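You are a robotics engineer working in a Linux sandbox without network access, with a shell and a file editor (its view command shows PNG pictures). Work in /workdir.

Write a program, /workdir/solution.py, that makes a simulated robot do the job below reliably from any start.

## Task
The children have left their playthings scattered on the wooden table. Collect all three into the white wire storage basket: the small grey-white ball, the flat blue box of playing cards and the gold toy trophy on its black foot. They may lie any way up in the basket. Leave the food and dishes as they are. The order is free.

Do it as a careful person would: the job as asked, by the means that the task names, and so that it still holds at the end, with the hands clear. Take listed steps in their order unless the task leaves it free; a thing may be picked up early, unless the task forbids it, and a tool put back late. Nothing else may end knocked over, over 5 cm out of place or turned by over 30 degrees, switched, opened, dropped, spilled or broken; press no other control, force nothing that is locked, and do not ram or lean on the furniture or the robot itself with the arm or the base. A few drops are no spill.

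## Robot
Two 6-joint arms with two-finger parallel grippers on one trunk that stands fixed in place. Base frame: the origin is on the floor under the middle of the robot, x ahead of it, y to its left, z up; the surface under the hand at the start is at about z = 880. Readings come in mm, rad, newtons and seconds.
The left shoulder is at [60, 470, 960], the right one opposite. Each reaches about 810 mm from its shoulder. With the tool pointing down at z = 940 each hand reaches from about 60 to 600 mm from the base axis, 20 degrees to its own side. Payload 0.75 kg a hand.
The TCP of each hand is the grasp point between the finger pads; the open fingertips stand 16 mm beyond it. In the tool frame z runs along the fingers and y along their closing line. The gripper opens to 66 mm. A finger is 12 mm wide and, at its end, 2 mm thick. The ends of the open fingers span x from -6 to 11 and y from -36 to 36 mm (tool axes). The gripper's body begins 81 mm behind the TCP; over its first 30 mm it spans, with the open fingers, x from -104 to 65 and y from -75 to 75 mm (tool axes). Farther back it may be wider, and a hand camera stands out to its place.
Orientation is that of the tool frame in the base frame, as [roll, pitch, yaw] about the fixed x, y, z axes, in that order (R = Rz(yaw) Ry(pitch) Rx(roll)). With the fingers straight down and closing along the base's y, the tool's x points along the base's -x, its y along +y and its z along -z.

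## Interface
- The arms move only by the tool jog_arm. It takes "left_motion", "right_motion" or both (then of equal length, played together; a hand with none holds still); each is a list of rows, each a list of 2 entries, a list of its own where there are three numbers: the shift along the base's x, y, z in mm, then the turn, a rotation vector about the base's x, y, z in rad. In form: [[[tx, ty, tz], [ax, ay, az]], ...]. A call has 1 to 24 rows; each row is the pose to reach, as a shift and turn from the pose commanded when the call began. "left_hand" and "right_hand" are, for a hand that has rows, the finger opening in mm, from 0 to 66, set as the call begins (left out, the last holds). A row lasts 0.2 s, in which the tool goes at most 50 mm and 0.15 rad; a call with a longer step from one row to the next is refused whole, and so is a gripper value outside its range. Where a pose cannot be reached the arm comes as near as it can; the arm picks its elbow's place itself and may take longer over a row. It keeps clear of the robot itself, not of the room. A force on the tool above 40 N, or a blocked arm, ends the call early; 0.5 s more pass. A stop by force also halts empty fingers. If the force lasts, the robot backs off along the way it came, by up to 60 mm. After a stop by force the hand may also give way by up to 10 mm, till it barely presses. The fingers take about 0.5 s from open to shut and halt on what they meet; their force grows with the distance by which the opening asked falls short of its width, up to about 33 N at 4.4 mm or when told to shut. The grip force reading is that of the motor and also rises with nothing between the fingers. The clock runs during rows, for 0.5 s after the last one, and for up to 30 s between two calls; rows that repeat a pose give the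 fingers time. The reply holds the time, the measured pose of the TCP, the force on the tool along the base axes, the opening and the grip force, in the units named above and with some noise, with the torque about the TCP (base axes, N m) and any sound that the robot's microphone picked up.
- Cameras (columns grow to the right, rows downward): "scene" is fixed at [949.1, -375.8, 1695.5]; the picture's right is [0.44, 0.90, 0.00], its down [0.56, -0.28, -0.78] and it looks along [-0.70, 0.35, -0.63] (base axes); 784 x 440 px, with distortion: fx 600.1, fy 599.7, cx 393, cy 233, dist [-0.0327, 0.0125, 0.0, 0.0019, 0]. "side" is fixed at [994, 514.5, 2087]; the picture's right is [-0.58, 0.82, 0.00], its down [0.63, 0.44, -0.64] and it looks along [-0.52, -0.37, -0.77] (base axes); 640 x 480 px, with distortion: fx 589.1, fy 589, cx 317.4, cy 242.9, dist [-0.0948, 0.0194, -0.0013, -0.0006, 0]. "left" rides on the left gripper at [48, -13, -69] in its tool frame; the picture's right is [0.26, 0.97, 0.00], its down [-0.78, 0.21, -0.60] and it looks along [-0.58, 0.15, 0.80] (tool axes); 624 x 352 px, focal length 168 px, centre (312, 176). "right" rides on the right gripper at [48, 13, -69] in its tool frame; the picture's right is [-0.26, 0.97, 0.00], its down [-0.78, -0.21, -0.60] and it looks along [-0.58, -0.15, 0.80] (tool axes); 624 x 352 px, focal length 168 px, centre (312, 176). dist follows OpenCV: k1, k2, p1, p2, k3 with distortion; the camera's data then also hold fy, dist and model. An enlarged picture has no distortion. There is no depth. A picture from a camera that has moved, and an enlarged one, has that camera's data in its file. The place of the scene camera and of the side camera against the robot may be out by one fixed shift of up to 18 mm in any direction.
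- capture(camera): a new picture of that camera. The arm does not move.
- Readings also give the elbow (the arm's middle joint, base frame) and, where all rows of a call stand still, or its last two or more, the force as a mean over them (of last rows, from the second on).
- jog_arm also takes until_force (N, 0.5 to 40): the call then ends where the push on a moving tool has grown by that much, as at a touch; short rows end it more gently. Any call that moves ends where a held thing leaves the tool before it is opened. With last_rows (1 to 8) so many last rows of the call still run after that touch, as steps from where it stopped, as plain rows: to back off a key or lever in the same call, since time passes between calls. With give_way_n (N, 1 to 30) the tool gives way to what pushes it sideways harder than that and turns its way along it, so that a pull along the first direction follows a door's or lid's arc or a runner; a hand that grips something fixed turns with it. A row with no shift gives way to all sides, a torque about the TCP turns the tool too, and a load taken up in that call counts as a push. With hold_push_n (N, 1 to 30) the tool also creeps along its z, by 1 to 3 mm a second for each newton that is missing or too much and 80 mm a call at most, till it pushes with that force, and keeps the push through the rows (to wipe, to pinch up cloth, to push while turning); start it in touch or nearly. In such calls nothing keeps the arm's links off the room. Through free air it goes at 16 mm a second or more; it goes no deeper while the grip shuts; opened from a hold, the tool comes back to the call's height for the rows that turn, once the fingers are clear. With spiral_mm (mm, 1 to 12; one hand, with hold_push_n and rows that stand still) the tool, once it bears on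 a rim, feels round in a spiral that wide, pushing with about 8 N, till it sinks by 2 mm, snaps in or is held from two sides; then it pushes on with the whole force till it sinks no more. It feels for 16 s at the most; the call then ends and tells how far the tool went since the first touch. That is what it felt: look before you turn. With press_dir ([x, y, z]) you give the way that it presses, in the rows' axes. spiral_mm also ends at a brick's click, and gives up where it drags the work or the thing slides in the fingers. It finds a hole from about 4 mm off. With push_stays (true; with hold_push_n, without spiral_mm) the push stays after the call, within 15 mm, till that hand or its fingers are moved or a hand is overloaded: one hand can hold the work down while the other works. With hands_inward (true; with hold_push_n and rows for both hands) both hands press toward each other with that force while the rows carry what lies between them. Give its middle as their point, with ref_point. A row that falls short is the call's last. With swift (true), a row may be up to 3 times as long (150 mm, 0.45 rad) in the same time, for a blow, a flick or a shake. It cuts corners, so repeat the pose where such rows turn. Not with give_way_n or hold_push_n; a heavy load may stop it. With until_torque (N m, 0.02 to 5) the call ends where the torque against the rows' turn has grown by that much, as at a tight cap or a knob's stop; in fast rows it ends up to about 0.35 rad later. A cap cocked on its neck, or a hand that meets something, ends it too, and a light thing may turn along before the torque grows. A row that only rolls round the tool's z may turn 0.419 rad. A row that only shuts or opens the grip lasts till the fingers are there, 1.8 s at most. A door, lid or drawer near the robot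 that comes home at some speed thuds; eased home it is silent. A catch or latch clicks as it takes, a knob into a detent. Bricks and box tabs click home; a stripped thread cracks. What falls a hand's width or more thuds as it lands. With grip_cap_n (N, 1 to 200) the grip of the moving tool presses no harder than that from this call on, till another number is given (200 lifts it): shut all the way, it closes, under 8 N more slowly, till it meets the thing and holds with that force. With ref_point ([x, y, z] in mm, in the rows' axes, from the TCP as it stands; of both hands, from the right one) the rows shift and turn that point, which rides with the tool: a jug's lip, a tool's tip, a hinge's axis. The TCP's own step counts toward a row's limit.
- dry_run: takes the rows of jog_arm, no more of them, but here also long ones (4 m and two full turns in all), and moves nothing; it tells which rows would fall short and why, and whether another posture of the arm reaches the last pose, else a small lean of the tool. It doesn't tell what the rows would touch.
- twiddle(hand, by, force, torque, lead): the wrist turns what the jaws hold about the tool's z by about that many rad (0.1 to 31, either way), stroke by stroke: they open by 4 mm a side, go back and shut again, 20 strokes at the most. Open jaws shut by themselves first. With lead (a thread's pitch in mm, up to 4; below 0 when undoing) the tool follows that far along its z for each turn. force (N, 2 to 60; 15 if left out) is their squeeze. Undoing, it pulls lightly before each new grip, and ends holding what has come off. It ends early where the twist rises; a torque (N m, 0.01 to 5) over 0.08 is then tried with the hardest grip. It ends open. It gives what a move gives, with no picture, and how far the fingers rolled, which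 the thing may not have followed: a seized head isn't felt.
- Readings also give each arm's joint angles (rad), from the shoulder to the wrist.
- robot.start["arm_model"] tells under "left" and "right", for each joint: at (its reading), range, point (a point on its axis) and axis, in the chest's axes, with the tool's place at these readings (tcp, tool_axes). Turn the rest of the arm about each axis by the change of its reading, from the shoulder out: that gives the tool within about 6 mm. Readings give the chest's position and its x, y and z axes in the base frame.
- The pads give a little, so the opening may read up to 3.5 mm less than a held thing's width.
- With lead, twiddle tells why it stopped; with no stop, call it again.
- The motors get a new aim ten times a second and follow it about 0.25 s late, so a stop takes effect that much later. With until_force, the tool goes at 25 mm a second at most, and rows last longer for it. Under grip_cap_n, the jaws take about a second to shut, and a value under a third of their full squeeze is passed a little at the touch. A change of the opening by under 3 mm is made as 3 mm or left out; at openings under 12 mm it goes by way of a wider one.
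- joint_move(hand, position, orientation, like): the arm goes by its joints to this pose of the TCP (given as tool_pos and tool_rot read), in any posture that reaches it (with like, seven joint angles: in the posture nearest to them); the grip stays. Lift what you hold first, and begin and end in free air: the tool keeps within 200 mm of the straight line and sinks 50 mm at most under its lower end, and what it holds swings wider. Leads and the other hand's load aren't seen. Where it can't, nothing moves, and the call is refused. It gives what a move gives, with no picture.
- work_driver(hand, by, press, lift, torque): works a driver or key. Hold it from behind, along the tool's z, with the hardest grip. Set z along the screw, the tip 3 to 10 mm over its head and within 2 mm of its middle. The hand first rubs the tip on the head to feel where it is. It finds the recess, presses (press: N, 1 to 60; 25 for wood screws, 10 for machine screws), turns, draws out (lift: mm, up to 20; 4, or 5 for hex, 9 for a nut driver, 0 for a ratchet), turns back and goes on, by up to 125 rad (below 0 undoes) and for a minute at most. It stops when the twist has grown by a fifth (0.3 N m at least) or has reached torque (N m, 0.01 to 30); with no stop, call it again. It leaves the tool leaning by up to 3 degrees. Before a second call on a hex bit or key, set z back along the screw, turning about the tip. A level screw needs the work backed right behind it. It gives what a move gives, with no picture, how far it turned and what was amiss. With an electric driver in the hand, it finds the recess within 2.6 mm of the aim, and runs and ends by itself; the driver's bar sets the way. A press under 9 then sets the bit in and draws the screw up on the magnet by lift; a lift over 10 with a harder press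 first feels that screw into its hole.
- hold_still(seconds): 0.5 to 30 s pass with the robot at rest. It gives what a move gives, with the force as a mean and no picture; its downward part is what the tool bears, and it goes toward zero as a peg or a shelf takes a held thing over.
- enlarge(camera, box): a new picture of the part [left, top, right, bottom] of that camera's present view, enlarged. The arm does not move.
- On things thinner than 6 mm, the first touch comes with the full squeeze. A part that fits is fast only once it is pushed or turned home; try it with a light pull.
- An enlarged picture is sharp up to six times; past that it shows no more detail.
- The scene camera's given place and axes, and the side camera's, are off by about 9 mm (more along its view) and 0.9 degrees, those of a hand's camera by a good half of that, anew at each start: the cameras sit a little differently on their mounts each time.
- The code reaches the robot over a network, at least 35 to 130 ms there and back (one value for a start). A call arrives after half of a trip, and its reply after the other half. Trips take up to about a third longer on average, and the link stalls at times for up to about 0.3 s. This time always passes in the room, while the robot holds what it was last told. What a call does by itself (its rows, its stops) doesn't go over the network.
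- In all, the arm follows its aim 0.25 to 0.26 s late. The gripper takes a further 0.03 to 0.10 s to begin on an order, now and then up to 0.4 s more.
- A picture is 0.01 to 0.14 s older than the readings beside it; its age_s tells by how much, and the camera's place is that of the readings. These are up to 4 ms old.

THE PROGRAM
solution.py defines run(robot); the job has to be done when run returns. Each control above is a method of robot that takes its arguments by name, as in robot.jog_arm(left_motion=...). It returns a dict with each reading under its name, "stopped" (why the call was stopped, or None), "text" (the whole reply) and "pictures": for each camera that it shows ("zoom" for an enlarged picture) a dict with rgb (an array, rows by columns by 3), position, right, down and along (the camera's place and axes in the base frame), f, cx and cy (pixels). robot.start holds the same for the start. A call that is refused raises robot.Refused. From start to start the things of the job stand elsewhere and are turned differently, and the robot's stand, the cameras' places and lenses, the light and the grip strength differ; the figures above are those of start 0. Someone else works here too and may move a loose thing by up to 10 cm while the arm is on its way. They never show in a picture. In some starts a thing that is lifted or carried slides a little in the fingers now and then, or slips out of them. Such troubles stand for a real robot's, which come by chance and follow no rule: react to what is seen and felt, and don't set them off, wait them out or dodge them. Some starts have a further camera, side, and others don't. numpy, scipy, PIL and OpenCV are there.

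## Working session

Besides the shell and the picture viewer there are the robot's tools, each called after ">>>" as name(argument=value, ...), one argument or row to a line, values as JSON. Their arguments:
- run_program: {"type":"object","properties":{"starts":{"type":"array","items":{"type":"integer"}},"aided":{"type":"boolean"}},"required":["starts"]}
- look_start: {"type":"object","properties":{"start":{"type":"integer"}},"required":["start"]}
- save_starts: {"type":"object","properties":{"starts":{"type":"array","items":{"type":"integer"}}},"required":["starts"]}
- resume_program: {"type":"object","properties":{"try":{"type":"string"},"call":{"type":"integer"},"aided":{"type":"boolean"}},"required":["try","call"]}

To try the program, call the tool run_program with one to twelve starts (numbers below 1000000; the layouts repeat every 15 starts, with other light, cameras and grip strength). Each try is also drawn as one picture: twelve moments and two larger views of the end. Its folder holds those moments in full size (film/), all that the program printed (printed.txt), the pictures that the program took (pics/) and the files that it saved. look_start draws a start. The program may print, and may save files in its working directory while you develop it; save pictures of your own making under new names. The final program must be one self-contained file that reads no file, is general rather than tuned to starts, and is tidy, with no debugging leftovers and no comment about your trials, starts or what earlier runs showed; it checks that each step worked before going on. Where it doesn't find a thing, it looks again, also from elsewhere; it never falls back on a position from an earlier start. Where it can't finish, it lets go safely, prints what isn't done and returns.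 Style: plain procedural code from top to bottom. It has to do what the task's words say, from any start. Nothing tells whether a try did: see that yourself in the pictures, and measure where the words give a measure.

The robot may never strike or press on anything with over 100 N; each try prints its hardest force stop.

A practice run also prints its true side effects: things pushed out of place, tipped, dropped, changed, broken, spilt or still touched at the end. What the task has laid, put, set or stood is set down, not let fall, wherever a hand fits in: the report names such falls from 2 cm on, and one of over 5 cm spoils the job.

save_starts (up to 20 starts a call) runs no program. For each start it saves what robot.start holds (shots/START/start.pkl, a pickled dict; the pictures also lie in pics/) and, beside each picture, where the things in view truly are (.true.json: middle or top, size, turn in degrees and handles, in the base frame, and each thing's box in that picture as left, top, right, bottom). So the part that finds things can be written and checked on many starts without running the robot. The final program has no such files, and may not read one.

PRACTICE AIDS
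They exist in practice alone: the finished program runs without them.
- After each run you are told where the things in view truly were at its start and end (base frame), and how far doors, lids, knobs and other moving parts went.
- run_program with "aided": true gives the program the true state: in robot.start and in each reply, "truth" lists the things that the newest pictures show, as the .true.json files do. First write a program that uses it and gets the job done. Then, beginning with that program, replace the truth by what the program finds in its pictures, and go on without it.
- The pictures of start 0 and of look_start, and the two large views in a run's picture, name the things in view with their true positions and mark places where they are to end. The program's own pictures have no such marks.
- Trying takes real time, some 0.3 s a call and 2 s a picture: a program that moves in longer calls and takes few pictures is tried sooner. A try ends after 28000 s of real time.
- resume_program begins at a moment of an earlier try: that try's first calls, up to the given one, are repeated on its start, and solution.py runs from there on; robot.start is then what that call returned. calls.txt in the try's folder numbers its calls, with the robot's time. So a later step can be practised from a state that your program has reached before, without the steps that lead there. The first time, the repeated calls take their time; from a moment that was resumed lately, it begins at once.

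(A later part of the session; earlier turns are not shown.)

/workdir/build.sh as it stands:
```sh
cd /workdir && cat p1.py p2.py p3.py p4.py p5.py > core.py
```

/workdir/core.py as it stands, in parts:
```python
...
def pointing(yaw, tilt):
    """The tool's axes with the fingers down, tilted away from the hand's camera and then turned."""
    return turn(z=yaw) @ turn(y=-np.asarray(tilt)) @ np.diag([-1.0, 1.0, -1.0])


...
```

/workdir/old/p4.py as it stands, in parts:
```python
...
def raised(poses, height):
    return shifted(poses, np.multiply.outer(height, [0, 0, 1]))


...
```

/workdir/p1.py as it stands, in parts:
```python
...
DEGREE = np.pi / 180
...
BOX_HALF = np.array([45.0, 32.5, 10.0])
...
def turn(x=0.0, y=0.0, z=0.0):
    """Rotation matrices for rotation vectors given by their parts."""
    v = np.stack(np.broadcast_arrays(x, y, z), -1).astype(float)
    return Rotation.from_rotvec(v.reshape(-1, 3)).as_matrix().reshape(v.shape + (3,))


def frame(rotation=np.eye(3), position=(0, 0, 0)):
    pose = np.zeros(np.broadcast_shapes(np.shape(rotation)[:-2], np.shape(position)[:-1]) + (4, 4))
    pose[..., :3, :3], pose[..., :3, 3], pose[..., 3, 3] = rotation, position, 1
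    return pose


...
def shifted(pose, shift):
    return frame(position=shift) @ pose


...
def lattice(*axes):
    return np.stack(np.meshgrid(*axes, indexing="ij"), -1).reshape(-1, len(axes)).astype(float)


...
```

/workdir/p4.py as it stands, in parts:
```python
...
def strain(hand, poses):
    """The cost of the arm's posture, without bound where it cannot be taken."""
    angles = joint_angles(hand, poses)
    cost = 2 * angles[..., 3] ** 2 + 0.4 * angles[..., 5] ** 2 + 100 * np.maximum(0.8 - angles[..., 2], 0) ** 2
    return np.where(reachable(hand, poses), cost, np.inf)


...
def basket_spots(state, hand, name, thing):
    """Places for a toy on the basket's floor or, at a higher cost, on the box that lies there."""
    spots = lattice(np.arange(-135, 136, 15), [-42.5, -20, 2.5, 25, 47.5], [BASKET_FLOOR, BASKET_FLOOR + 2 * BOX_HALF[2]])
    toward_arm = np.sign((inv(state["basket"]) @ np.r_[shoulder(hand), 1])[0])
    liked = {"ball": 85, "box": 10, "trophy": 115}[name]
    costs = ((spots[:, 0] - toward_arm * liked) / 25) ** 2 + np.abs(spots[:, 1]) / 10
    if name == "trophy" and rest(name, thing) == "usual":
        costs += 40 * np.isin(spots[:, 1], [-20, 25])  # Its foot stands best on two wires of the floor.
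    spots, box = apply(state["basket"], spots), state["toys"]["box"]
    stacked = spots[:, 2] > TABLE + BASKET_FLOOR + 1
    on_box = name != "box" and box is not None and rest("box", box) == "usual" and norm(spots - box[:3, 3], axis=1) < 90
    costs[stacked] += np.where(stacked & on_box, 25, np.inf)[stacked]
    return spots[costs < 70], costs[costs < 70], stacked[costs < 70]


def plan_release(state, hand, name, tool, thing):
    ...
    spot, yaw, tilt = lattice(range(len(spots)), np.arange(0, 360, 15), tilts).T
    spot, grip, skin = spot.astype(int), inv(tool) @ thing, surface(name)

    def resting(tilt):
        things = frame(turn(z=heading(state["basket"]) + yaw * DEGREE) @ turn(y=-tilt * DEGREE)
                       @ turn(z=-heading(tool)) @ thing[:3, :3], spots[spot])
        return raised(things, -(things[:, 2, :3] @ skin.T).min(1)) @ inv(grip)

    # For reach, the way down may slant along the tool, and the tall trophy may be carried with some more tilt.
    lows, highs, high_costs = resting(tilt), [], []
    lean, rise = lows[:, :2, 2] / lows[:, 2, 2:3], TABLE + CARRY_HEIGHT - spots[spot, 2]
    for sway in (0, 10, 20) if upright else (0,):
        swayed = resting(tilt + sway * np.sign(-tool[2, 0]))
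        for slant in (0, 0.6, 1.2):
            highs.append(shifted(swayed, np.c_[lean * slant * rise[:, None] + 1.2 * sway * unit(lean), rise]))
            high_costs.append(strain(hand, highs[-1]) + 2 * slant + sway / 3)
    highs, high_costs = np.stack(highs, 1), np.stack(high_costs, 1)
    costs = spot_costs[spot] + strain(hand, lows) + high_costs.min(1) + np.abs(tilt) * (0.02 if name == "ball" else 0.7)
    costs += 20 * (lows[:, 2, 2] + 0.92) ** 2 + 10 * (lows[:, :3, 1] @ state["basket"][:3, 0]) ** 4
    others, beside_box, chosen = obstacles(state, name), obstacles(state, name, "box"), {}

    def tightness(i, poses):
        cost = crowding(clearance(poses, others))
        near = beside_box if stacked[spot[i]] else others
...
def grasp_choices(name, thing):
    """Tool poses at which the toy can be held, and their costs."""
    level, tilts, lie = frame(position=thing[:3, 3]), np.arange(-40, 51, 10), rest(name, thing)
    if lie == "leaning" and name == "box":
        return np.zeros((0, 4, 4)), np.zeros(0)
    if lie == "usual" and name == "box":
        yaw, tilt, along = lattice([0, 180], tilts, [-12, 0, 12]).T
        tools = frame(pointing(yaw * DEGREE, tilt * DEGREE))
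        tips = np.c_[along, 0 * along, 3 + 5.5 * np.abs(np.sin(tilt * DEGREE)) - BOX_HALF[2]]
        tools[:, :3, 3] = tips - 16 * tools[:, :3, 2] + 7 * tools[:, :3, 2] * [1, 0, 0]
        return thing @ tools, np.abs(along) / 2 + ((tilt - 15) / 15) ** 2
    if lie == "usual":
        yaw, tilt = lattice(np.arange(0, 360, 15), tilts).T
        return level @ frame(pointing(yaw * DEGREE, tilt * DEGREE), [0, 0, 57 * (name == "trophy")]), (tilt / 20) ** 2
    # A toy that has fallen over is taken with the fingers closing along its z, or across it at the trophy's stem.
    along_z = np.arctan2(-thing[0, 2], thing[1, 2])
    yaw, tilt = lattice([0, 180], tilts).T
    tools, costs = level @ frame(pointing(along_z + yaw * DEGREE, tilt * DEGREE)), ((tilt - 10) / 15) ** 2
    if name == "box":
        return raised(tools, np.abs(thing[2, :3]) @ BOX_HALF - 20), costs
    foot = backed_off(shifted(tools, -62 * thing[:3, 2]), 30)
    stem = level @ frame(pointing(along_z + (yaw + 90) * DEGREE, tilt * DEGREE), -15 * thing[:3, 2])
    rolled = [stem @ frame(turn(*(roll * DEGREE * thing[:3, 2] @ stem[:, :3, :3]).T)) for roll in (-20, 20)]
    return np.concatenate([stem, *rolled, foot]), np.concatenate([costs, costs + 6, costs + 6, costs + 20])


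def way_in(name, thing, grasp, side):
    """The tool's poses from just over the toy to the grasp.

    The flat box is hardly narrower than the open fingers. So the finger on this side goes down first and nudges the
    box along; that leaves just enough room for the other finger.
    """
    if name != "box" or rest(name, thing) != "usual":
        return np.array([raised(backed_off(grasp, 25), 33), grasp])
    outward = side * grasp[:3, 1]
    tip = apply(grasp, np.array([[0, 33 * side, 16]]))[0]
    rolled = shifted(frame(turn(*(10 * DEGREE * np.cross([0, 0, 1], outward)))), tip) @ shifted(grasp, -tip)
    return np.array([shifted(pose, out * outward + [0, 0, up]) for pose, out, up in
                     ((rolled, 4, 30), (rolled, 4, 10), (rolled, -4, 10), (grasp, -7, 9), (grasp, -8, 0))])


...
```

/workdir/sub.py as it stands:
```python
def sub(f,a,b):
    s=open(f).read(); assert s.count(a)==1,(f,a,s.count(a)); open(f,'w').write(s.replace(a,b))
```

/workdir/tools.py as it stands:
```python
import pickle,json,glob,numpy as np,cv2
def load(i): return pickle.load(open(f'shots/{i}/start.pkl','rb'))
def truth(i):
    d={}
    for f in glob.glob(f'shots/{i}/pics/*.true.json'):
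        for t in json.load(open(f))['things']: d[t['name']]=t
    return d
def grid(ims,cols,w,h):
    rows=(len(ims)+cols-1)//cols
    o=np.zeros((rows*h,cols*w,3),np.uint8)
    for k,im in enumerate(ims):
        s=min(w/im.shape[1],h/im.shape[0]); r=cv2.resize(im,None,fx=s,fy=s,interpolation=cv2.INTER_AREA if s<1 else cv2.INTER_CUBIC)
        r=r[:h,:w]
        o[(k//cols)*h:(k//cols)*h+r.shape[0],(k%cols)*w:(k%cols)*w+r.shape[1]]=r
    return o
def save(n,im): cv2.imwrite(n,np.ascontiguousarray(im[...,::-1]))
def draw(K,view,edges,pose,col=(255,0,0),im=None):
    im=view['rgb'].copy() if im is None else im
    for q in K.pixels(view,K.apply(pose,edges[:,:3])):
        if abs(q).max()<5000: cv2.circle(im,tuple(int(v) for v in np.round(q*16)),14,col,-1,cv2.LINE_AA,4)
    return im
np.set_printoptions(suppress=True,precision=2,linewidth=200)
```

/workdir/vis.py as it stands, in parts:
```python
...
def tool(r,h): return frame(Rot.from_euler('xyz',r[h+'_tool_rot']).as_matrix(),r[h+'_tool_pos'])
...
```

```bash
cd /workdir && python3 - <<'E'
from sub import sub
sub('p4.py','''    rolled = shifted(frame(turn(*(10 * DEGREE * np.cross([0, 0, 1], outward)))), tip) @ shifted(grasp, -tip)
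    return np.array([shifted(pose, out * outward + [0, 0, up]) for pose, out, up in
                     ((rolled, 4, 30), (rolled, 4, 10), (rolled, -4, 10), (grasp, -7, 9), (grasp, -8, 0))])''',
'''    rolled = shifted(frame(turn(*(7 * DEGREE * np.cross([0, 0, 1], outward)))), tip) @ shifted(grasp, -tip)
    return np.array([shifted(pose, out * outward + [0, 0, up]) for pose, out, up in
                     ((rolled, 4, 30), (rolled, 4, 12.5), (rolled, -3, 12.5), (rolled, -12, 5), (grasp, -13, 0))])''')
sub('p4.py','''        yaw, tilt, along = lattice([0, 180], tilts, [-12, 0, 12]).T
        tools = frame(pointing(yaw * DEGREE, tilt * DEGREE))
        tips = np.c_[along, 0 * along, 3 + 5.5 * np.abs(np.sin(tilt * DEGREE)) - BOX_HALF[2]]
        tools[:, :3, 3] = tips - 16 * tools[:, :3, 2] + 7 * tools[:, :3, 2] * [1, 0, 0]
        return thing @ tools, np.abs(along) / 2 + ((tilt - 15) / 15) ** 2''',
'''        yaw, tilt = lattice([0, 180], tilts).T
        tools = raised(frame(pointing(yaw * DEGREE, tilt * DEGREE)), 3 + 5.5 * np.abs(np.sin(tilt * DEGREE)) - BOX_HALF[2])
        tools[:, :3, 3] -= tools[:, :3, 2] * [12, 16, 16]
        return thing @ tools, ((tilt - 15) / 15) ** 2''')
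# sway for every toy
sub('p4.py','''    # For reach, the way down may slant along the tool, and the tall trophy may be carried with some more tilt.''','''    # For reach, the way down may slant along the tool, and the toy may be carried with some more tilt.''')
sub('p4.py','''    for sway in (0, 10, 20) if upright else (0,):
        swayed = resting(tilt + sway * np.sign(-tool[2, 0]))
''','''    for sway in (0, 10, 20):
        swayed = resting(tilt + np.where(lows[:, 2, 0] > 0.01, -sway, sway))
''')
sub('p4.py','high_costs.append(strain(hand, highs[-1]) + 2 * slant + sway / 3)','high_costs.append(strain(hand, highs[-1]) + 2 * slant + sway / 6)')
sub('p4.py','np.where(stacked & on_box, 25, np.inf)','np.where(stacked & on_box, 45, np.inf)')
sub('p4.py','return spots[costs < 70], costs[costs < 70], stacked[costs < 70]','return spots[costs < 90], costs[costs < 90], stacked[costs < 90]')
E
sh build.sh; OMP_NUM_THREADS=1 python3 tmp/t4.py
cat > brep.sh <<'E'
for d in /workdir/runs/$1*; do grep BULK $d/log.txt | awk -v d=$(basename $d) '$3=="True"&&$4>55{n++;next} $2!="stop"{bad=bad" | "$0} END{print d,n" ok",bad}'; done
E
```

```text
0 | 4s | ba 3  y30 t-0)>6  y96 t15) u[-60.   3.] b0.83 | bo 3 y-96 t10)>3 y-84 t10) u[45.  2.] b0.75 | tr 16 y-15 t20)>29 y-84 t20) u[135.   2.] b0.73
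1 | 2s | ba 3 -90 t-10)>1 8 y75 t5) u[75.  2.] b0.80 | box NONE slide 50 (366,210,912 y180 t-40) [ 31.82 -31.82   0.  ] | tr 6 y-30 t30)>8 y-60 t30) u[-75.   2.] b0.79
2 | 4s | ba 3  y30 t10)>6  y75 t10) u[60.  2.] b0.78 | bo 7 -154 t20)>4 y-90 t20) u[-30.   2.] b0.89 | tr 7 105 t-20)>10 y90 t-20) u[-120.    2.] b0.67
3 | 2s | ba 1  y-0 t-0)>1  y87 t-0) u[90.  3.] b0.75 | bo 3 y-67 t20)>4 y-78 t20) u[-30.   2.] b0.74 | tr 8 y-15 t10)>14 y-78 t10) u[-135.    2.] b0.73
4 | 3s | ba 1  y15 t10)>2  y99 t10) u[-75.   2.] b0.71 | bo 2 y-18 t20)>3 y-81 t20) u[30.  2.] b0.74 | tr 9 120 t-20)>10 y99 t-20) u[120.   2.] b0.72
5 | 3s | ba 1  y15 t10)>2  y75 t10) u[75.  2.] b0.80 | bo 5 y-51 t30)>5 y-90 t30) u[-30.   2.] b0.72 | tr 9 y-30 t10)>17 y-75 t10) u[-120.    2.] b0.68
6 | 5s | ba 2  y15 t10)>4  y75 t10) u[75.  3.] b0.71 | bo 9 y-90 t30)>11 y-90 t30) u[-30.   2.] b0.70 | tr 18 105 t-30)>24 y90 t-30) u[-120.    2.] b0.57
7 | 2s | ba 1  y15 t10)>2  y75 t10) u[75.  2.] b0.80 | bo 15 -152 t-0)>16 y-75 t12) u[-45.   2.] b0.74 | tr 20 y-30 t20)>37 y-90 t20) u[-135.    2.] b0.70
8 | 4s | ba 3  y30 t20)>4  y99 t20) u[-60.   2.] b0.77 | box NONE slide 30 (477,337,915 y15 t20) [-80.   0.   0.] | bo 5  y93 t10)>5 y-81 t10) u[30.  2.] b0.81 | tr 11 165 t-20)>9 y99 t-20) u[120.   3.] b0.90
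9 | 4s | ba 4  y30 t20)>7  y84 t20) u[60.  2.] b0.68 | bo 2  y34 t10)>3 y-66 t10) u[-45.   2.] b0.93 | tr 24  y-0 t20)>46 y-66 t20) u[-120.    2.] b0.87
10 | 2s | ba 0  y-0 t-0)>1  y74 t-0) u[-90.   2.] b0.78 | bo 4 y-77 t20)>5 y-91 t20) u[30.  2.] b0.78 | tr 15 120 t-30)>19 y89 t-30) u[120.   3.] b0.67
11 | 3s | ba 2  y30 t10)>3  y75 t10) u[75.  2.] b0.76 | bo 3 y-16 t30)>3 y-90 t30) u[-15.   3.] b0.93 | tr 8 y-15 t10)>7 y-60 t10) u[-105.    2.] b0.83
12 | 5s | ba 3  y30 t10)>6  y75 t10) u[60.  3.] b0.76 | bo 7 y-73 t30)>7 y-90 t30) u[-30.   3.] b0.67 | tr 11 y-30 t10)>21 y-75 t10) u[-120.    3.] b0.58
13 | 4s | ba 6  y30 t30)>7  y90 t30) u[45.  3.] b0.73 | bo 3  y31 t20)>5 y-90 t20) u[-45.   2.] b0.95 | tr 28 y-60 t30)>50 y-60 t30) u[-90.   2.] b0.73
14 | 3s | ba 2 y15 t-10)>4  y80 t20) u[60.  2.] b0.78 | bo 5  y14 t-0)>5 y-85 t-0) u[-45.   2.] b0.77 | tr 20  y-0 t20)>38 -100 t20) u[-135.    2.] b0.69
```

>>> run_program(
  starts=[2,11,14,5],
  aided=true,
)

```text
start 2: the program ran to its end; ended at 142 s after 81 calls; force stops 0; side effects: none; picture: runs/015_start2/film.png
truly, at the start (base frame, mm): dryer ball middle [358.0, -269.0, 911.0], turned 68.0 degrees; freezer basket middle [405.0, 50.0, 965.0], turned -180.0 degrees; playing card box middle [362.0, 332.0, 890.0], turned -64.0 degrees; trophy middle [428.0, 481.0, 955.0], turned 152.0 degrees; kitchen scale tare button middle [604.0, -525.0, 899.0], slid to -0.0 (shut 0.0, open 2.0)
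truly, at the end (base frame, mm): dryer ball middle [358.0, -269.0, 911.0], turned 68.0 degrees; freezer basket middle [405.0, 50.0, 965.0], turned -180.0 degrees; playing card box middle [388.0, 309.0, 912.0], turned 131.0 degrees; trophy middle [428.0, 481.0, 955.0], turned 152.0 degrees; coffee cup middle [600.0, 390.0, 928.0], turned 90.0 degrees; red mug middle [598.0, 263.0, 926.0], turned -90.0 degrees; table spoon middle [640.0, 480.0, 882.0], turned 95.0 degrees; water pitcher middle [602.0, 109.0, 945.0], turned -90.0 degrees; slice of bread middle [751.0, 290.0, 887.0]; used plate middle [640.0, 610.0, 891.0], turned 90.0 degrees; kitchen scale tare button middle [604.0, -525.0, 899.0], slid to -0.0 (shut 0.0, open 2.0)
truly, parts that move: kitchen scale tare button slides from 0 (shut) to 2 (open) mm: -0 at the start, -0 to -0 on the way, -0 at the end

start 11: the program ran to its end; ended at 449 s after 244 calls; force stops 0; side effects: none; picture: runs/015_start11/film.png
truly, at the start (base frame, mm): dryer ball middle [327.0, -314.0, 911.0], turned -107.0 degrees; freezer basket middle [405.0, 0.0, 965.0], turned -180.0 degrees; playing card box middle [363.0, 377.0, 890.0], turned -106.0 degrees; trophy middle [469.0, 366.0, 955.0], turned 60.0 degrees; coffee cup middle [600.0, 340.0, 928.0], turned 90.0 degrees; kitchen scale tare button middle [604.0, -575.0, 899.0], slid to -0.0 (shut 0.0, open 2.0); table spoon middle [640.0, 430.0, 882.0], turned 95.0 degrees; used plate middle [640.0, 560.0, 891.0], turned 90.0 degrees; mixing bowl middle [630.0, -300.0, 918.0], turned 90.0 degrees
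truly, at the end (base frame, mm): dryer ball middle [327.0, -314.0, 911.0], turned -107.0 degrees; freezer basket middle [405.0, 0.0, 965.0], turned -180.0 degrees; playing card box middle [387.0, 370.0, 890.0], turned -32.0 degrees; trophy middle [470.0, 367.0, 955.0], turned 60.0 degrees; coffee cup middle [600.0, 340.0, 928.0], turned 90.0 degrees; red mug middle [598.0, 213.0, 926.0], turned -90.0 degrees; table spoon middle [640.0, 430.0, 882.0], turned 95.0 degrees; water pitcher middle [602.0, 59.0, 945.0], turned -90.0 degrees; used plate middle [640.0, 560.0, 891.0], turned 90.0 degrees; slice of bread middle [751.0, 240.0, 887.0]; mixing bowl middle [630.0, -300.0, 918.0], turned 90.0 degrees
truly, parts that move: kitchen scale tare button slides from 0 (shut) to 2 (open) mm: -0 at the start, -0 to -0 on the way, -0 at the end

start 14: the program ran to its end; ended at 192 s after 113 calls; force stops 1, the hardest at 40 N; side effects: none; picture: runs/015_start14/film.png
truly, at the start (base frame, mm): dryer ball middle [421.0, -368.0, 911.0], turned -109.0 degrees; freezer basket middle [370.0, 67.0, 965.0], turned 170.0 degrees; playing card box middle [346.0, 368.0, 890.0], turned 104.0 degrees; trophy middle [486.0, 478.0, 955.0], turned 91.0 degrees; kitchen scale tare button middle [604.0, -525.0, 899.0], slid to -0.0 (shut 0.0, open 2.0)
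truly, at the end (base frame, mm): dryer ball middle [421.0, -368.0, 911.0], turned -109.0 degrees; freezer basket middle [370.0, 67.0, 965.0], turned 170.0 degrees; playing card box middle [378.0, 379.0, 912.0], turned -134.0 degrees; trophy middle [486.0, 478.0, 955.0], turned 91.0 degrees; coffee cup middle [600.0, 390.0, 928.0], turned 90.0 degrees; red mug middle [598.0, 263.0, 926.0], turned -90.0 degrees; table spoon middle [640.0, 480.0, 882.0], turned 95.0 degrees; used plate middle [640.0, 610.0, 891.0], turned 90.0 degrees; water pitcher middle [602.0, 109.0, 945.0], turned -90.0 degrees; slice of bread middle [751.0, 290.0, 887.0]; kitchen scale tare button middle [604.0, -525.0, 899.0], slid to -0.0 (shut 0.0, open 2.0)
truly, parts that move: kitchen scale tare button slides from 0 (shut) to 2 (open) mm: -0 at the start, -0 to -0 on the way, -0 at the end

start 5: the program ran to its end; ended at 215 s after 117 calls; force stops 0; side effects: none; picture: runs/015_start5/film.png
truly, at the start (base frame, mm): dryer ball middle [451.0, -387.0, 911.0], turned 73.0 degrees; freezer basket middle [405.0, -50.0, 965.0], turned -180.0 degrees; playing card box middle [336.0, 374.0, 890.0], turned -141.0 degrees; trophy middle [366.0, 266.0, 955.0], turned 175.0 degrees; coffee cup middle [600.0, 290.0, 928.0], turned 90.0 degrees; kitchen scale tare button middle [604.0, -625.0, 899.0], slid to -0.0 (shut 0.0, open 2.0); mixing bowl middle [630.0, -350.0, 918.0], turned 90.0 degrees; table spoon middle [640.0, 380.0, 882.0], turned 95.0 degrees; used plate middle [640.0, 510.0, 891.0], turned 90.0 degrees
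truly, at the end (base frame, mm): dryer ball middle [451.0, -387.0, 911.0], turned 73.0 degrees; freezer basket middle [405.0, -50.0, 965.0], turned -180.0 degrees; playing card box middle [411.0, 373.0, 912.0], turned -21.0 degrees; trophy middle [366.0, 266.0, 955.0], turned 175.0 degrees; coffee cup middle [600.0, 290.0, 928.0], turned 90.0 degrees; table spoon middle [640.0, 380.0, 882.0], turned 95.0 degrees; used plate middle [640.0, 510.0, 891.0], turned 90.0 degrees; red mug middle [598.0, 163.0, 926.0], turned -90.0 degrees; mixing bowl middle [630.0, -350.0, 918.0], turned 90.0 degrees; table sponge middle [600.0, 700.0, 896.0]
truly, parts that move: kitchen scale tare button slides from 0 (shut) to 2 (open) mm: -0 at the start, -0 to -0 on the way, -0 at the end
```

```bash
cd /workdir && sh brep.sh 015
```

```text
015_start11 17 ok  | BULK 0 False 66.0 tilt 30 side -1 moved [15. 13.  0.] t 0 call 35
015_start14 5 ok  | BULK 0 False 66.0 tilt 0 side 1 moved [ 83. -15.   0.] t 0 call 31 | BULK 2 False 66.0 tilt 10 side -1 moved [  8. -12.   0.] t 0 call 54 | BULK 7 True 54.1 tilt 20 side -1 moved [10. 11. 23.] t 91 call 110
015_start2 4 ok  | BULK 4 True 19.3 tilt -10 side 1 moved [ 8. -8. 23.] t 90 call 78
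015_start5 7 ok  | BULK 7 False 66.0 tilt 0 side 1 moved [ 36. -11.  22.] t 90 call 114
```

```bash
cd /workdir && ls && cat build.sh && wc -l p*.py core.py wrap.py
```

```text
__pycache__
bfit.py
brep.sh
build.sh
bulk.py
core.py
crops.py
dev.py
err.py
fing.py
fing2.py
fm.py
hb.py
lib.py
old
p1.py
p2.py
p3.py
p4.py
p5.py
pics
rep.sh
runs
shots
solution.py
start0
sub.py
tmp
tools.py
tro.py
vis.py
wrap.py
cd /workdir && cat p1.py p2.py p3.py p4.py p5.py > core.py
   337 p1.py
   104 p2.py
   189 p3.py
   260 p4.py
   309 p5.py
  1199 core.py
    66 wrap.py
  2464 total
```

```bash
cd /workdir && cat p1.py
```

```text
"""Collect the ball, the card box and the trophy into the wire basket.

Lengths are in mm and angles in rad. A pose is a 4 x 4 matrix in the base frame.
"""
import cv2
import numpy as np
from numpy.linalg import inv, norm
from scipy.optimize import least_squares
from scipy.spatial.transform import Rotation

TABLE = 880.0
DEGREE = np.pi / 180
SIDE = {"left": 1, "right": -1}

# The arms, and the joint ranges that plans keep to.
UPPER_ARM, FOREARM, HAND_LENGTH = 305.9, 300.0, 199.8
PAD_MIDDLE = np.array([3.3, 0.0, 0.5])
JOINT_LOW = np.array([-1.5, -0.9, 0.5, -1.7, 0.3, -2.9])
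JOINT_HIGH = np.array([1.5, 1.33, 2.6, 1.7, 2.1, 2.9])

# The open gripper as boxes in the tool frame, each by its lowest and its highest corner.
GRIPPER = np.array([[[-9, -38, 0], [9, 38, 16]], [[-20, -52, -30], [17, 52, 0]], [[-33, -70, -81], [26, 70, -30]],
                    [[-35, -75, -111], [35, 75, -81]], [[-107, -27, -135], [-35, 27, -81]],
                    [[30, -30, -111], [65, 30, -55]], [[-40, -40, -240], [40, 40, -111]]], float)

# The things. Each has its origin at its middle and z up when it stands as usual.
BALL_RADIUS = 32.3
BOX_HALF = np.array([45.0, 32.5, 10.0])
TROPHY_Z = np.array([-75.0, -49.0, -48.9, -7.0, 30.0, 75.0])
TROPHY_RADIUS = np.array([30.0, 30.0, 12.0, 8.0, 27.0, 29.5])
BASKET_HALF = np.array([180.0, 100.0])
BASKET_FLOOR = 6.5
BASKET_TOP = 170.0
DISH_HEIGHT = 120.0
CARRY_HEIGHT = BASKET_TOP + 20
LEAST_SCORE = {"box": 0.35, "trophy": 0.35, "ball": 0.6}
TOYS = ("ball", "box", "trophy")

# Top view of the table, on which things are searched for.
CELL, MARGIN = 4.0, 56
GRID = np.stack(np.meshgrid(np.arange(140, 760, CELL), np.arange(-760, 760, CELL), indexing="ij"), -1)
WITHIN_REACH = (GRID[..., 0] > 230) & (GRID[..., 0] < 620) & (np.abs(GRID[..., 1]) < 690)


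# ---------------------------------------------------------------- geometry

def unit(v):
    return v / (norm(v, axis=-1, keepdims=True) + 1e-12)


def turn(x=0.0, y=0.0, z=0.0):
    """Rotation matrices for rotation vectors given by their parts."""
    v = np.stack(np.broadcast_arrays(x, y, z), -1).astype(float)
    return Rotation.from_rotvec(v.reshape(-1, 3)).as_matrix().reshape(v.shape + (3,))


def frame(rotation=np.eye(3), position=(0, 0, 0)):
    pose = np.zeros(np.broadcast_shapes(np.shape(rotation)[:-2], np.shape(position)[:-1]) + (4, 4))
    pose[..., :3, :3], pose[..., :3, 3], pose[..., 3, 3] = rotation, position, 1
    return pose


def pose_of(vector):
    """Poses from rotation vectors followed by positions."""
    return frame(turn(*np.moveaxis(vector[..., :3], -1, 0)), vector[..., 3:])


def vector_of(pose):
    return np.r_[Rotation.from_matrix(pose[:3, :3]).as_rotvec(), pose[:3, 3]]


def apply(pose, points):
    return points @ np.swapaxes(pose[..., :3, :3], -1, -2) + pose[..., None, :3, 3]


def shifted(pose, shift):
    return frame(position=shift) @ pose


def raised(poses, height):
    return shifted(poses, np.multiply.outer(height, [0, 0, 1]))


def backed_off(poses, distance):
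    return poses @ frame(position=np.multiply.outer(distance, [0, 0, -1]))


def heading(pose):
    """The turn about the vertical, as told by the pose's y axis."""
    return np.arctan2(-pose[0, 1], pose[1, 1])


def ring(radius, z, count):
    a = np.arange(count) * 2 * np.pi / count
    return np.c_[radius * np.cos(a), radius * np.sin(a), np.full(count, z)]


def lattice(*axes):
    return np.stack(np.meshgrid(*axes, indexing="ij"), -1).reshape(-1, len(axes)).astype(float)


def line(start, end, spacing, radius=0.0):
    """Edge samples: rows of position, direction and, for a wire, its radius."""
    way = np.subtract(end, start)
    count = int(norm(way) / spacing) + 1
    return np.c_[np.linspace(start, end, count), np.tile(unit(way), (count, 1)), np.full(count, radius)]


# ---------------------------------------------------------------- shapes

def basket_wires():
    """The basket's wires; its origin is on the table and its x runs lengthwise."""
    length, width = BASKET_HALF
    across, along = range(-140, 101, 60), range(-65, 71, 45)
    wires = [([x, -88, 1.8], [x, 88, 1.8], 1.9) for x in across]
    wires += [([-168, y, 6.4], [168, y, 6.4], 1.9) for y in along]
    for s in (-1, 1):
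        for z in (6.3, 155):
            wires += [([-160, s * width, z], [160, s * width, z], 3), ([s * length, -80, z], [s * length, 80, z], 3)]
        wires += [([s * 192, -45, 167], [s * 192, 45, 167], 2.7)]
        wires += [([x, s * width, 20], [x, s * width, 147], 1.9) for x in across]
        wires += [([s * length, y, 20], [s * length, y, 147], 1.9) for y in along]
    return np.concatenate([line(a, b, 12, radius) for a, b, radius in wires])


def surface(name):
    """Points spread over a thing, for telling how near something comes to it."""
    if name == "ball":
        return np.concatenate([ring(BALL_RADIUS * np.cos(a), BALL_RADIUS * np.sin(a), 10) for a in np.linspace(-1.5, 1.5, 7)])
    if name == "box":
        return lattice(np.linspace(-1, 1, 5), np.linspace(-1, 1, 4), [-1, 1]) * BOX_HALF
    if name == "trophy":
        return np.concatenate([ring(np.interp(z, TROPHY_Z, TROPHY_RADIUS), z, 12) for z in (-75, -49, -25, 0, 30, 52, 75)])
    length, width = BASKET_HALF + 3
    heights = np.linspace(8, 158, 7)
    return np.r_[lattice(np.linspace(-length, length, 19), [-width, width], heights),
                 lattice([-length, length], np.linspace(-80, 80, 9), heights),
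                 lattice([-193, 193], np.linspace(-55, 55, 7), [BASKET_TOP])]


def finger_outline(width):
    """Edges of both fingertips as the hand's camera sees them, in the tool frame."""
    edges = []
    for s in (-1, 1):
        for ends in ([[-5.5, 0.1, 15], [-10.3, 1.37, 1]], [[4, 0, 16], [-4, 0, 16]], [[7.8, 7.9, 1], [5.3, 3.2, 13]]):
            start, end = ((np.array(ends) + [0, width / 2, 0]) * [1, s, 1])[::-s]
            edges.append(line(start, end, 1.0))
    return np.concatenate(edges)


def box_outline(eye, up):
    """The edges of the box's upper face and of a broad face in view, where blue meets something else."""
    faces = np.r_[np.eye(3), -np.eye(3)]
    in_view = [n for n in faces if n @ up > 0.7 or (n[2] and n @ unit(eye - n * BOX_HALF) > 0.15)]
    edges = []
    for face in in_view:
        for side in faces[faces @ face == 0]:
            if side @ up > -0.7 and (face[2] or not any(side @ other > 0 for other in in_view)):
                middle, half = (face + side) * BOX_HALF, np.cross(side, face) * (BOX_HALF - 3)
                edges.append(line(middle - half, middle + half, 4))
    return np.concatenate(edges)


def trophy_outline(eye):
    rims = [(ring(TROPHY_RADIUS[i], TROPHY_Z[i], count)) for i, count in ((0, 24), (1, 24), (-1, 48))]
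    points = np.concatenate(rims)
    ways = unit(np.cross([0, 0, 1], points))
    z = np.r_[-70:-50:5, -43:75:6.0]
    radius, above = (np.interp(z + dz, TROPHY_Z, TROPHY_RADIUS) for dz in (0, 1))
    cosine = (radius - (above - radius) * (z - eye[2])) / norm(eye[:2])
    z, radius, slope, cosine = (v[np.abs(cosine) < 0.95] for v in (z, radius, above - radius, cosine))
    for s in (-1, 1):
        a = np.arctan2(eye[1], eye[0]) + s * np.arccos(cosine)
        points = np.r_[points, np.c_[radius * np.cos(a), radius * np.sin(a), z]]
        ways = np.r_[ways, unit(np.c_[slope * np.cos(a), slope * np.sin(a), np.ones(len(z))])]
    rays = points[:, None] + unit(eye - points)[:, None] * np.arange(3, 170, 3)[:, None]
    hidden = norm(rays[..., :2], axis=-1) < np.interp(rays[..., 2], TROPHY_Z, TROPHY_RADIUS, 0, 0) - 0.3
    return np.c_[points, ways, np.zeros(len(points))][~hidden.any(1)]


def outline(name, eye, up):
    """The edges that a thing shows, clockwise; the eye's place and the way up are given in the thing's frame."""
    if name == "basket":
        return basket_wires()
    if name == "trophy":
        return trophy_outline(eye)
    if name == "box":
        return box_outline(eye, up)
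    sine = BALL_RADIUS / norm(eye)
    facing = Rotation.align_vectors(unit(eye), [0, 0, 1])[0].as_matrix()
    points = ring(BALL_RADIUS * np.sqrt(1 - sine ** 2), BALL_RADIUS * sine, 60) @ facing.T
    return np.c_[points, unit(np.cross(points, eye)), np.zeros(len(points))]


# ---------------------------------------------------------------- pictures

def pixels(view, points):
    local = apply(inv(view["pose"]), points)
    depth = np.maximum(local[..., 2], 1.0)
    x, y = local[..., 0] / depth, local[..., 1] / depth
    if "dist" in view:
        k1, k2, p1, p2, k3 = view["dist"]
        r = np.minimum(x * x + y * y, 1.5)
        gain = 1 + r * (k1 + r * (k2 + r * k3))
        x, y = x * gain + 2 * p1 * x * y + p2 * (r + 2 * x * x), y * gain + p1 * (r + 2 * y * y) + 2 * p2 * x * y
    return np.stack([x * view["f"] + view["cx"], y * view.get("fy", view["f"]) + view["cy"]], -1) - 0.5


def sample(image, where):
    """The image's values at these pixels; zero outside it."""
    table = np.clip(where, -9, 9999).astype(np.float32).reshape(len(where), -1, 2)
    values = cv2.remap(image.astype(np.float32), table, None, cv2.INTER_LINEAR)
    return values.reshape(where.shape[:-1] + image.shape[2:])


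def blur(image, sigma):
    return cv2.GaussianBlur(image.astype(np.float32), (0, 0), sigma)


def given_pose(picture):
    u, _, v = np.linalg.svd(np.c_[picture["right"], picture["down"], picture["along"]])
    return frame(u @ v, picture["position"])


def make_view(picture, pose, tool=None, width=0.0):
    """A picture with its camera's pose and the part of it that the fingers leave clear."""
    view = dict(picture, pose=pose, clear=np.ones(picture["rgb"].shape[:2], np.uint8))
    if tool is not None:
        finger = np.array([[-6.5, -1, 17], [6.5, -1, 17], [6.5, 4, 17], [-13, 0, 0], [10, 10, 0], [-29, 3, -48],
                           [23, 5, -48], [23, 27, -40], [-29, 30, -48], [-40, 3, -85], [0, 3, -85], [0, 45, -70]])
        for s in (-1, 1):
            corners = pixels(view, apply(tool, (finger + [0, width / 2, 0]) * [1, s, 1]))
            cv2.fillConvexPoly(view["clear"], cv2.convexHull(np.clip(corners, -9999, 9999).astype(np.int32)), 0)
    return view


def edge_feature(view, name):
    """An image in which the thing's edges stand out, scaled so that a faint edge is a step of 1."""
    rgb = blur(view["rgb"], 0.6 if name == "basket" else 1.0)
    red, blue = rgb[..., :1], rgb[..., 2:]
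    if name == "basket":
        return (np.log(blue + 25) - np.log(red + 25) / 2) / 0.03
    if name == "fingers":
        return -np.sqrt(rgb.max(2, keepdims=True) + 20) / 0.4
    if name == "box":
        return np.maximum(blue - red, -10) / 8
    if name == "ball":
        return np.log((blue + 15) / (red + 15)) / 0.05
    return np.log(rgb + 25) / 0.07


def edge_map(feature, name):
    """Between 0 and 1: how clearly each pixel lies on a wire, or on an edge."""
    if name == "basket":
        level = feature[..., 0]
        return np.clip((level - cv2.morphologyEx(level, cv2.MORPH_OPEN, np.ones((7, 7))) - 1.3) / 5.5, 0, 1)
    slope = norm(np.concatenate(np.gradient(feature, axis=(0, 1)), -1), axis=-1)
    return np.clip(slope - 0.3, 0, 1)


def contrast(feature, name, where, normal, radius):
    """How well each place fits an edge with this outward normal, or a wire of this radius in pixels."""
    reach = (radius + 1.3) * normal
    inner, outer = sample(feature, where - reach), sample(feature, where + reach)
    if name == "basket":
        middle = sum(sample(feature, where + k * reach) for k in (-0.3, 0, 0.3)) / 3
        return (middle - np.maximum(inner, outer))[..., 0]
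    return norm(inner - outer, axis=-1) if name == "trophy" else (inner - outer)[..., 0]


def align(view, name, edges_at, pose, pivot, spread):
    """Fit a shape's edges to a picture: a random search first, then least squares from its best guesses.

    spread tells how far the pose may be off: turns about the pivot, then shifts.
    Returns the pose, the share of the edges in view that were met, and the share of the edges that are in view.
    """
    feature, eye = edge_feature(view, name), view["pose"][:3, 3]
    random = np.random.default_rng(0)

    def moved(change):
        return shifted(pose_of(change), pivot) @ shifted(pose, -pivot)

    def edges_of(change):
        return edges_at(apply(inv(moved(change)), eye[None])[0])

    strength = edge_map(feature, name) * view["clear"]
    points = edges_of(np.zeros(6))[:, :3]
    points = points[::len(points) // 150 + 1]
    changes, guesses = random.normal(size=(5000, 6)) * spread, [np.zeros(6)]
    scatter = np.median(pixels(view, apply(moved(changes[:200]), points)).std(0))
    for narrowing in (3, 6, 12):
        sigma = max(1.5, scatter / narrowing / 1.5)
        score = sample(blur(strength, sigma) - blur(strength, 4 * sigma), pixels(view, apply(moved(changes), points)))
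        best = changes[np.argsort(-score.sum(1))[:50]]
        changes = np.r_[best, np.repeat(best, 30, 0) + random.normal(size=(1500, 6)) * spread / narrowing]
        guesses.extend(best[:3])

    scale = view["f"] / np.median(norm(apply(pose, points) - eye, axis=1))
    tolerance = max(1.0, scale * (0.2 if name == "fingers" else 0.8))
    nudges = np.diag([1e-4] * 3 + [1e-2] * 3)

    def improve(change, span):
        edges, placed = edges_of(change), moved(change)
        where = pixels(view, apply(placed, edges[:, :3]))
        way = unit(pixels(view, apply(placed, edges[:, :3] + edges[:, 3:6])) - where)
        normal = np.c_[way[:, 1], -way[:, 0]]
        local = apply(inv(view["pose"]) @ placed, edges[:, :3])
        radius = edges[:, 6] * view["f"] * norm(local, axis=1) / np.maximum(local[:, 2], 20) ** 2
        offsets = np.linspace(-span, span, 41)
        trial = where[:, None] + offsets[:, None] * normal[:, None]
        clear = np.minimum(*(sample(view["clear"], trial + k * normal[:, None]) for k in (-3, 3))) > 0.99
        fit = contrast(feature, name, trial, normal[:, None], radius[:, None, None]) * clear
        miss = offsets[(fit * (1 - 0.5 * (offsets / span) ** 2)).argmax(1)]
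        seen = clear[:, 15:26].all(1) & (local[:, 2] > 20)
        found = seen & (fit.max(1) > 1)
        slopes = ((pixels(view, apply(moved(change + nudges), edges[:, :3])) - where) * normal).sum(-1).T / nudges.diagonal()
        step = np.zeros(6)
        for _ in range(5):
            weight = found / (1 + (3 * (miss - slopes @ step) / span) ** 2) / (2 * tolerance) ** 2
            step = np.linalg.solve(slopes.T @ (slopes * weight[:, None]) + np.diag(spread ** -2.0),
                                   slopes.T @ (weight * miss) - change / spread ** 2)
        return change + step, (found & (np.abs(miss) < tolerance)).sum(), seen

    results = []
    for index, change in enumerate(guesses):
        for span in (14, 9, 5, 3, 2, 2) if index % 2 == 0 and name in TOYS else (5, 4, 3, 3, 2, 2):
            change, met, seen = improve(change, span * tolerance)
        results.append((met - ((change / spread) ** 2).sum() / 2, moved(change), met / max(seen.sum(), 1), seen.mean()))
    return max(results, key=lambda result: result[0])[1:]


def spread_of(tilt, yaw, sideways, height):
    return np.array([tilt * DEGREE, tilt * DEGREE, yaw * DEGREE, sideways, sideways, height])


def fit_thing(view, name, pose, spread):
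    return align(view, name, lambda eye: outline(name, eye, pose[2, :3]), pose, pose[:3, 3], spread)
```

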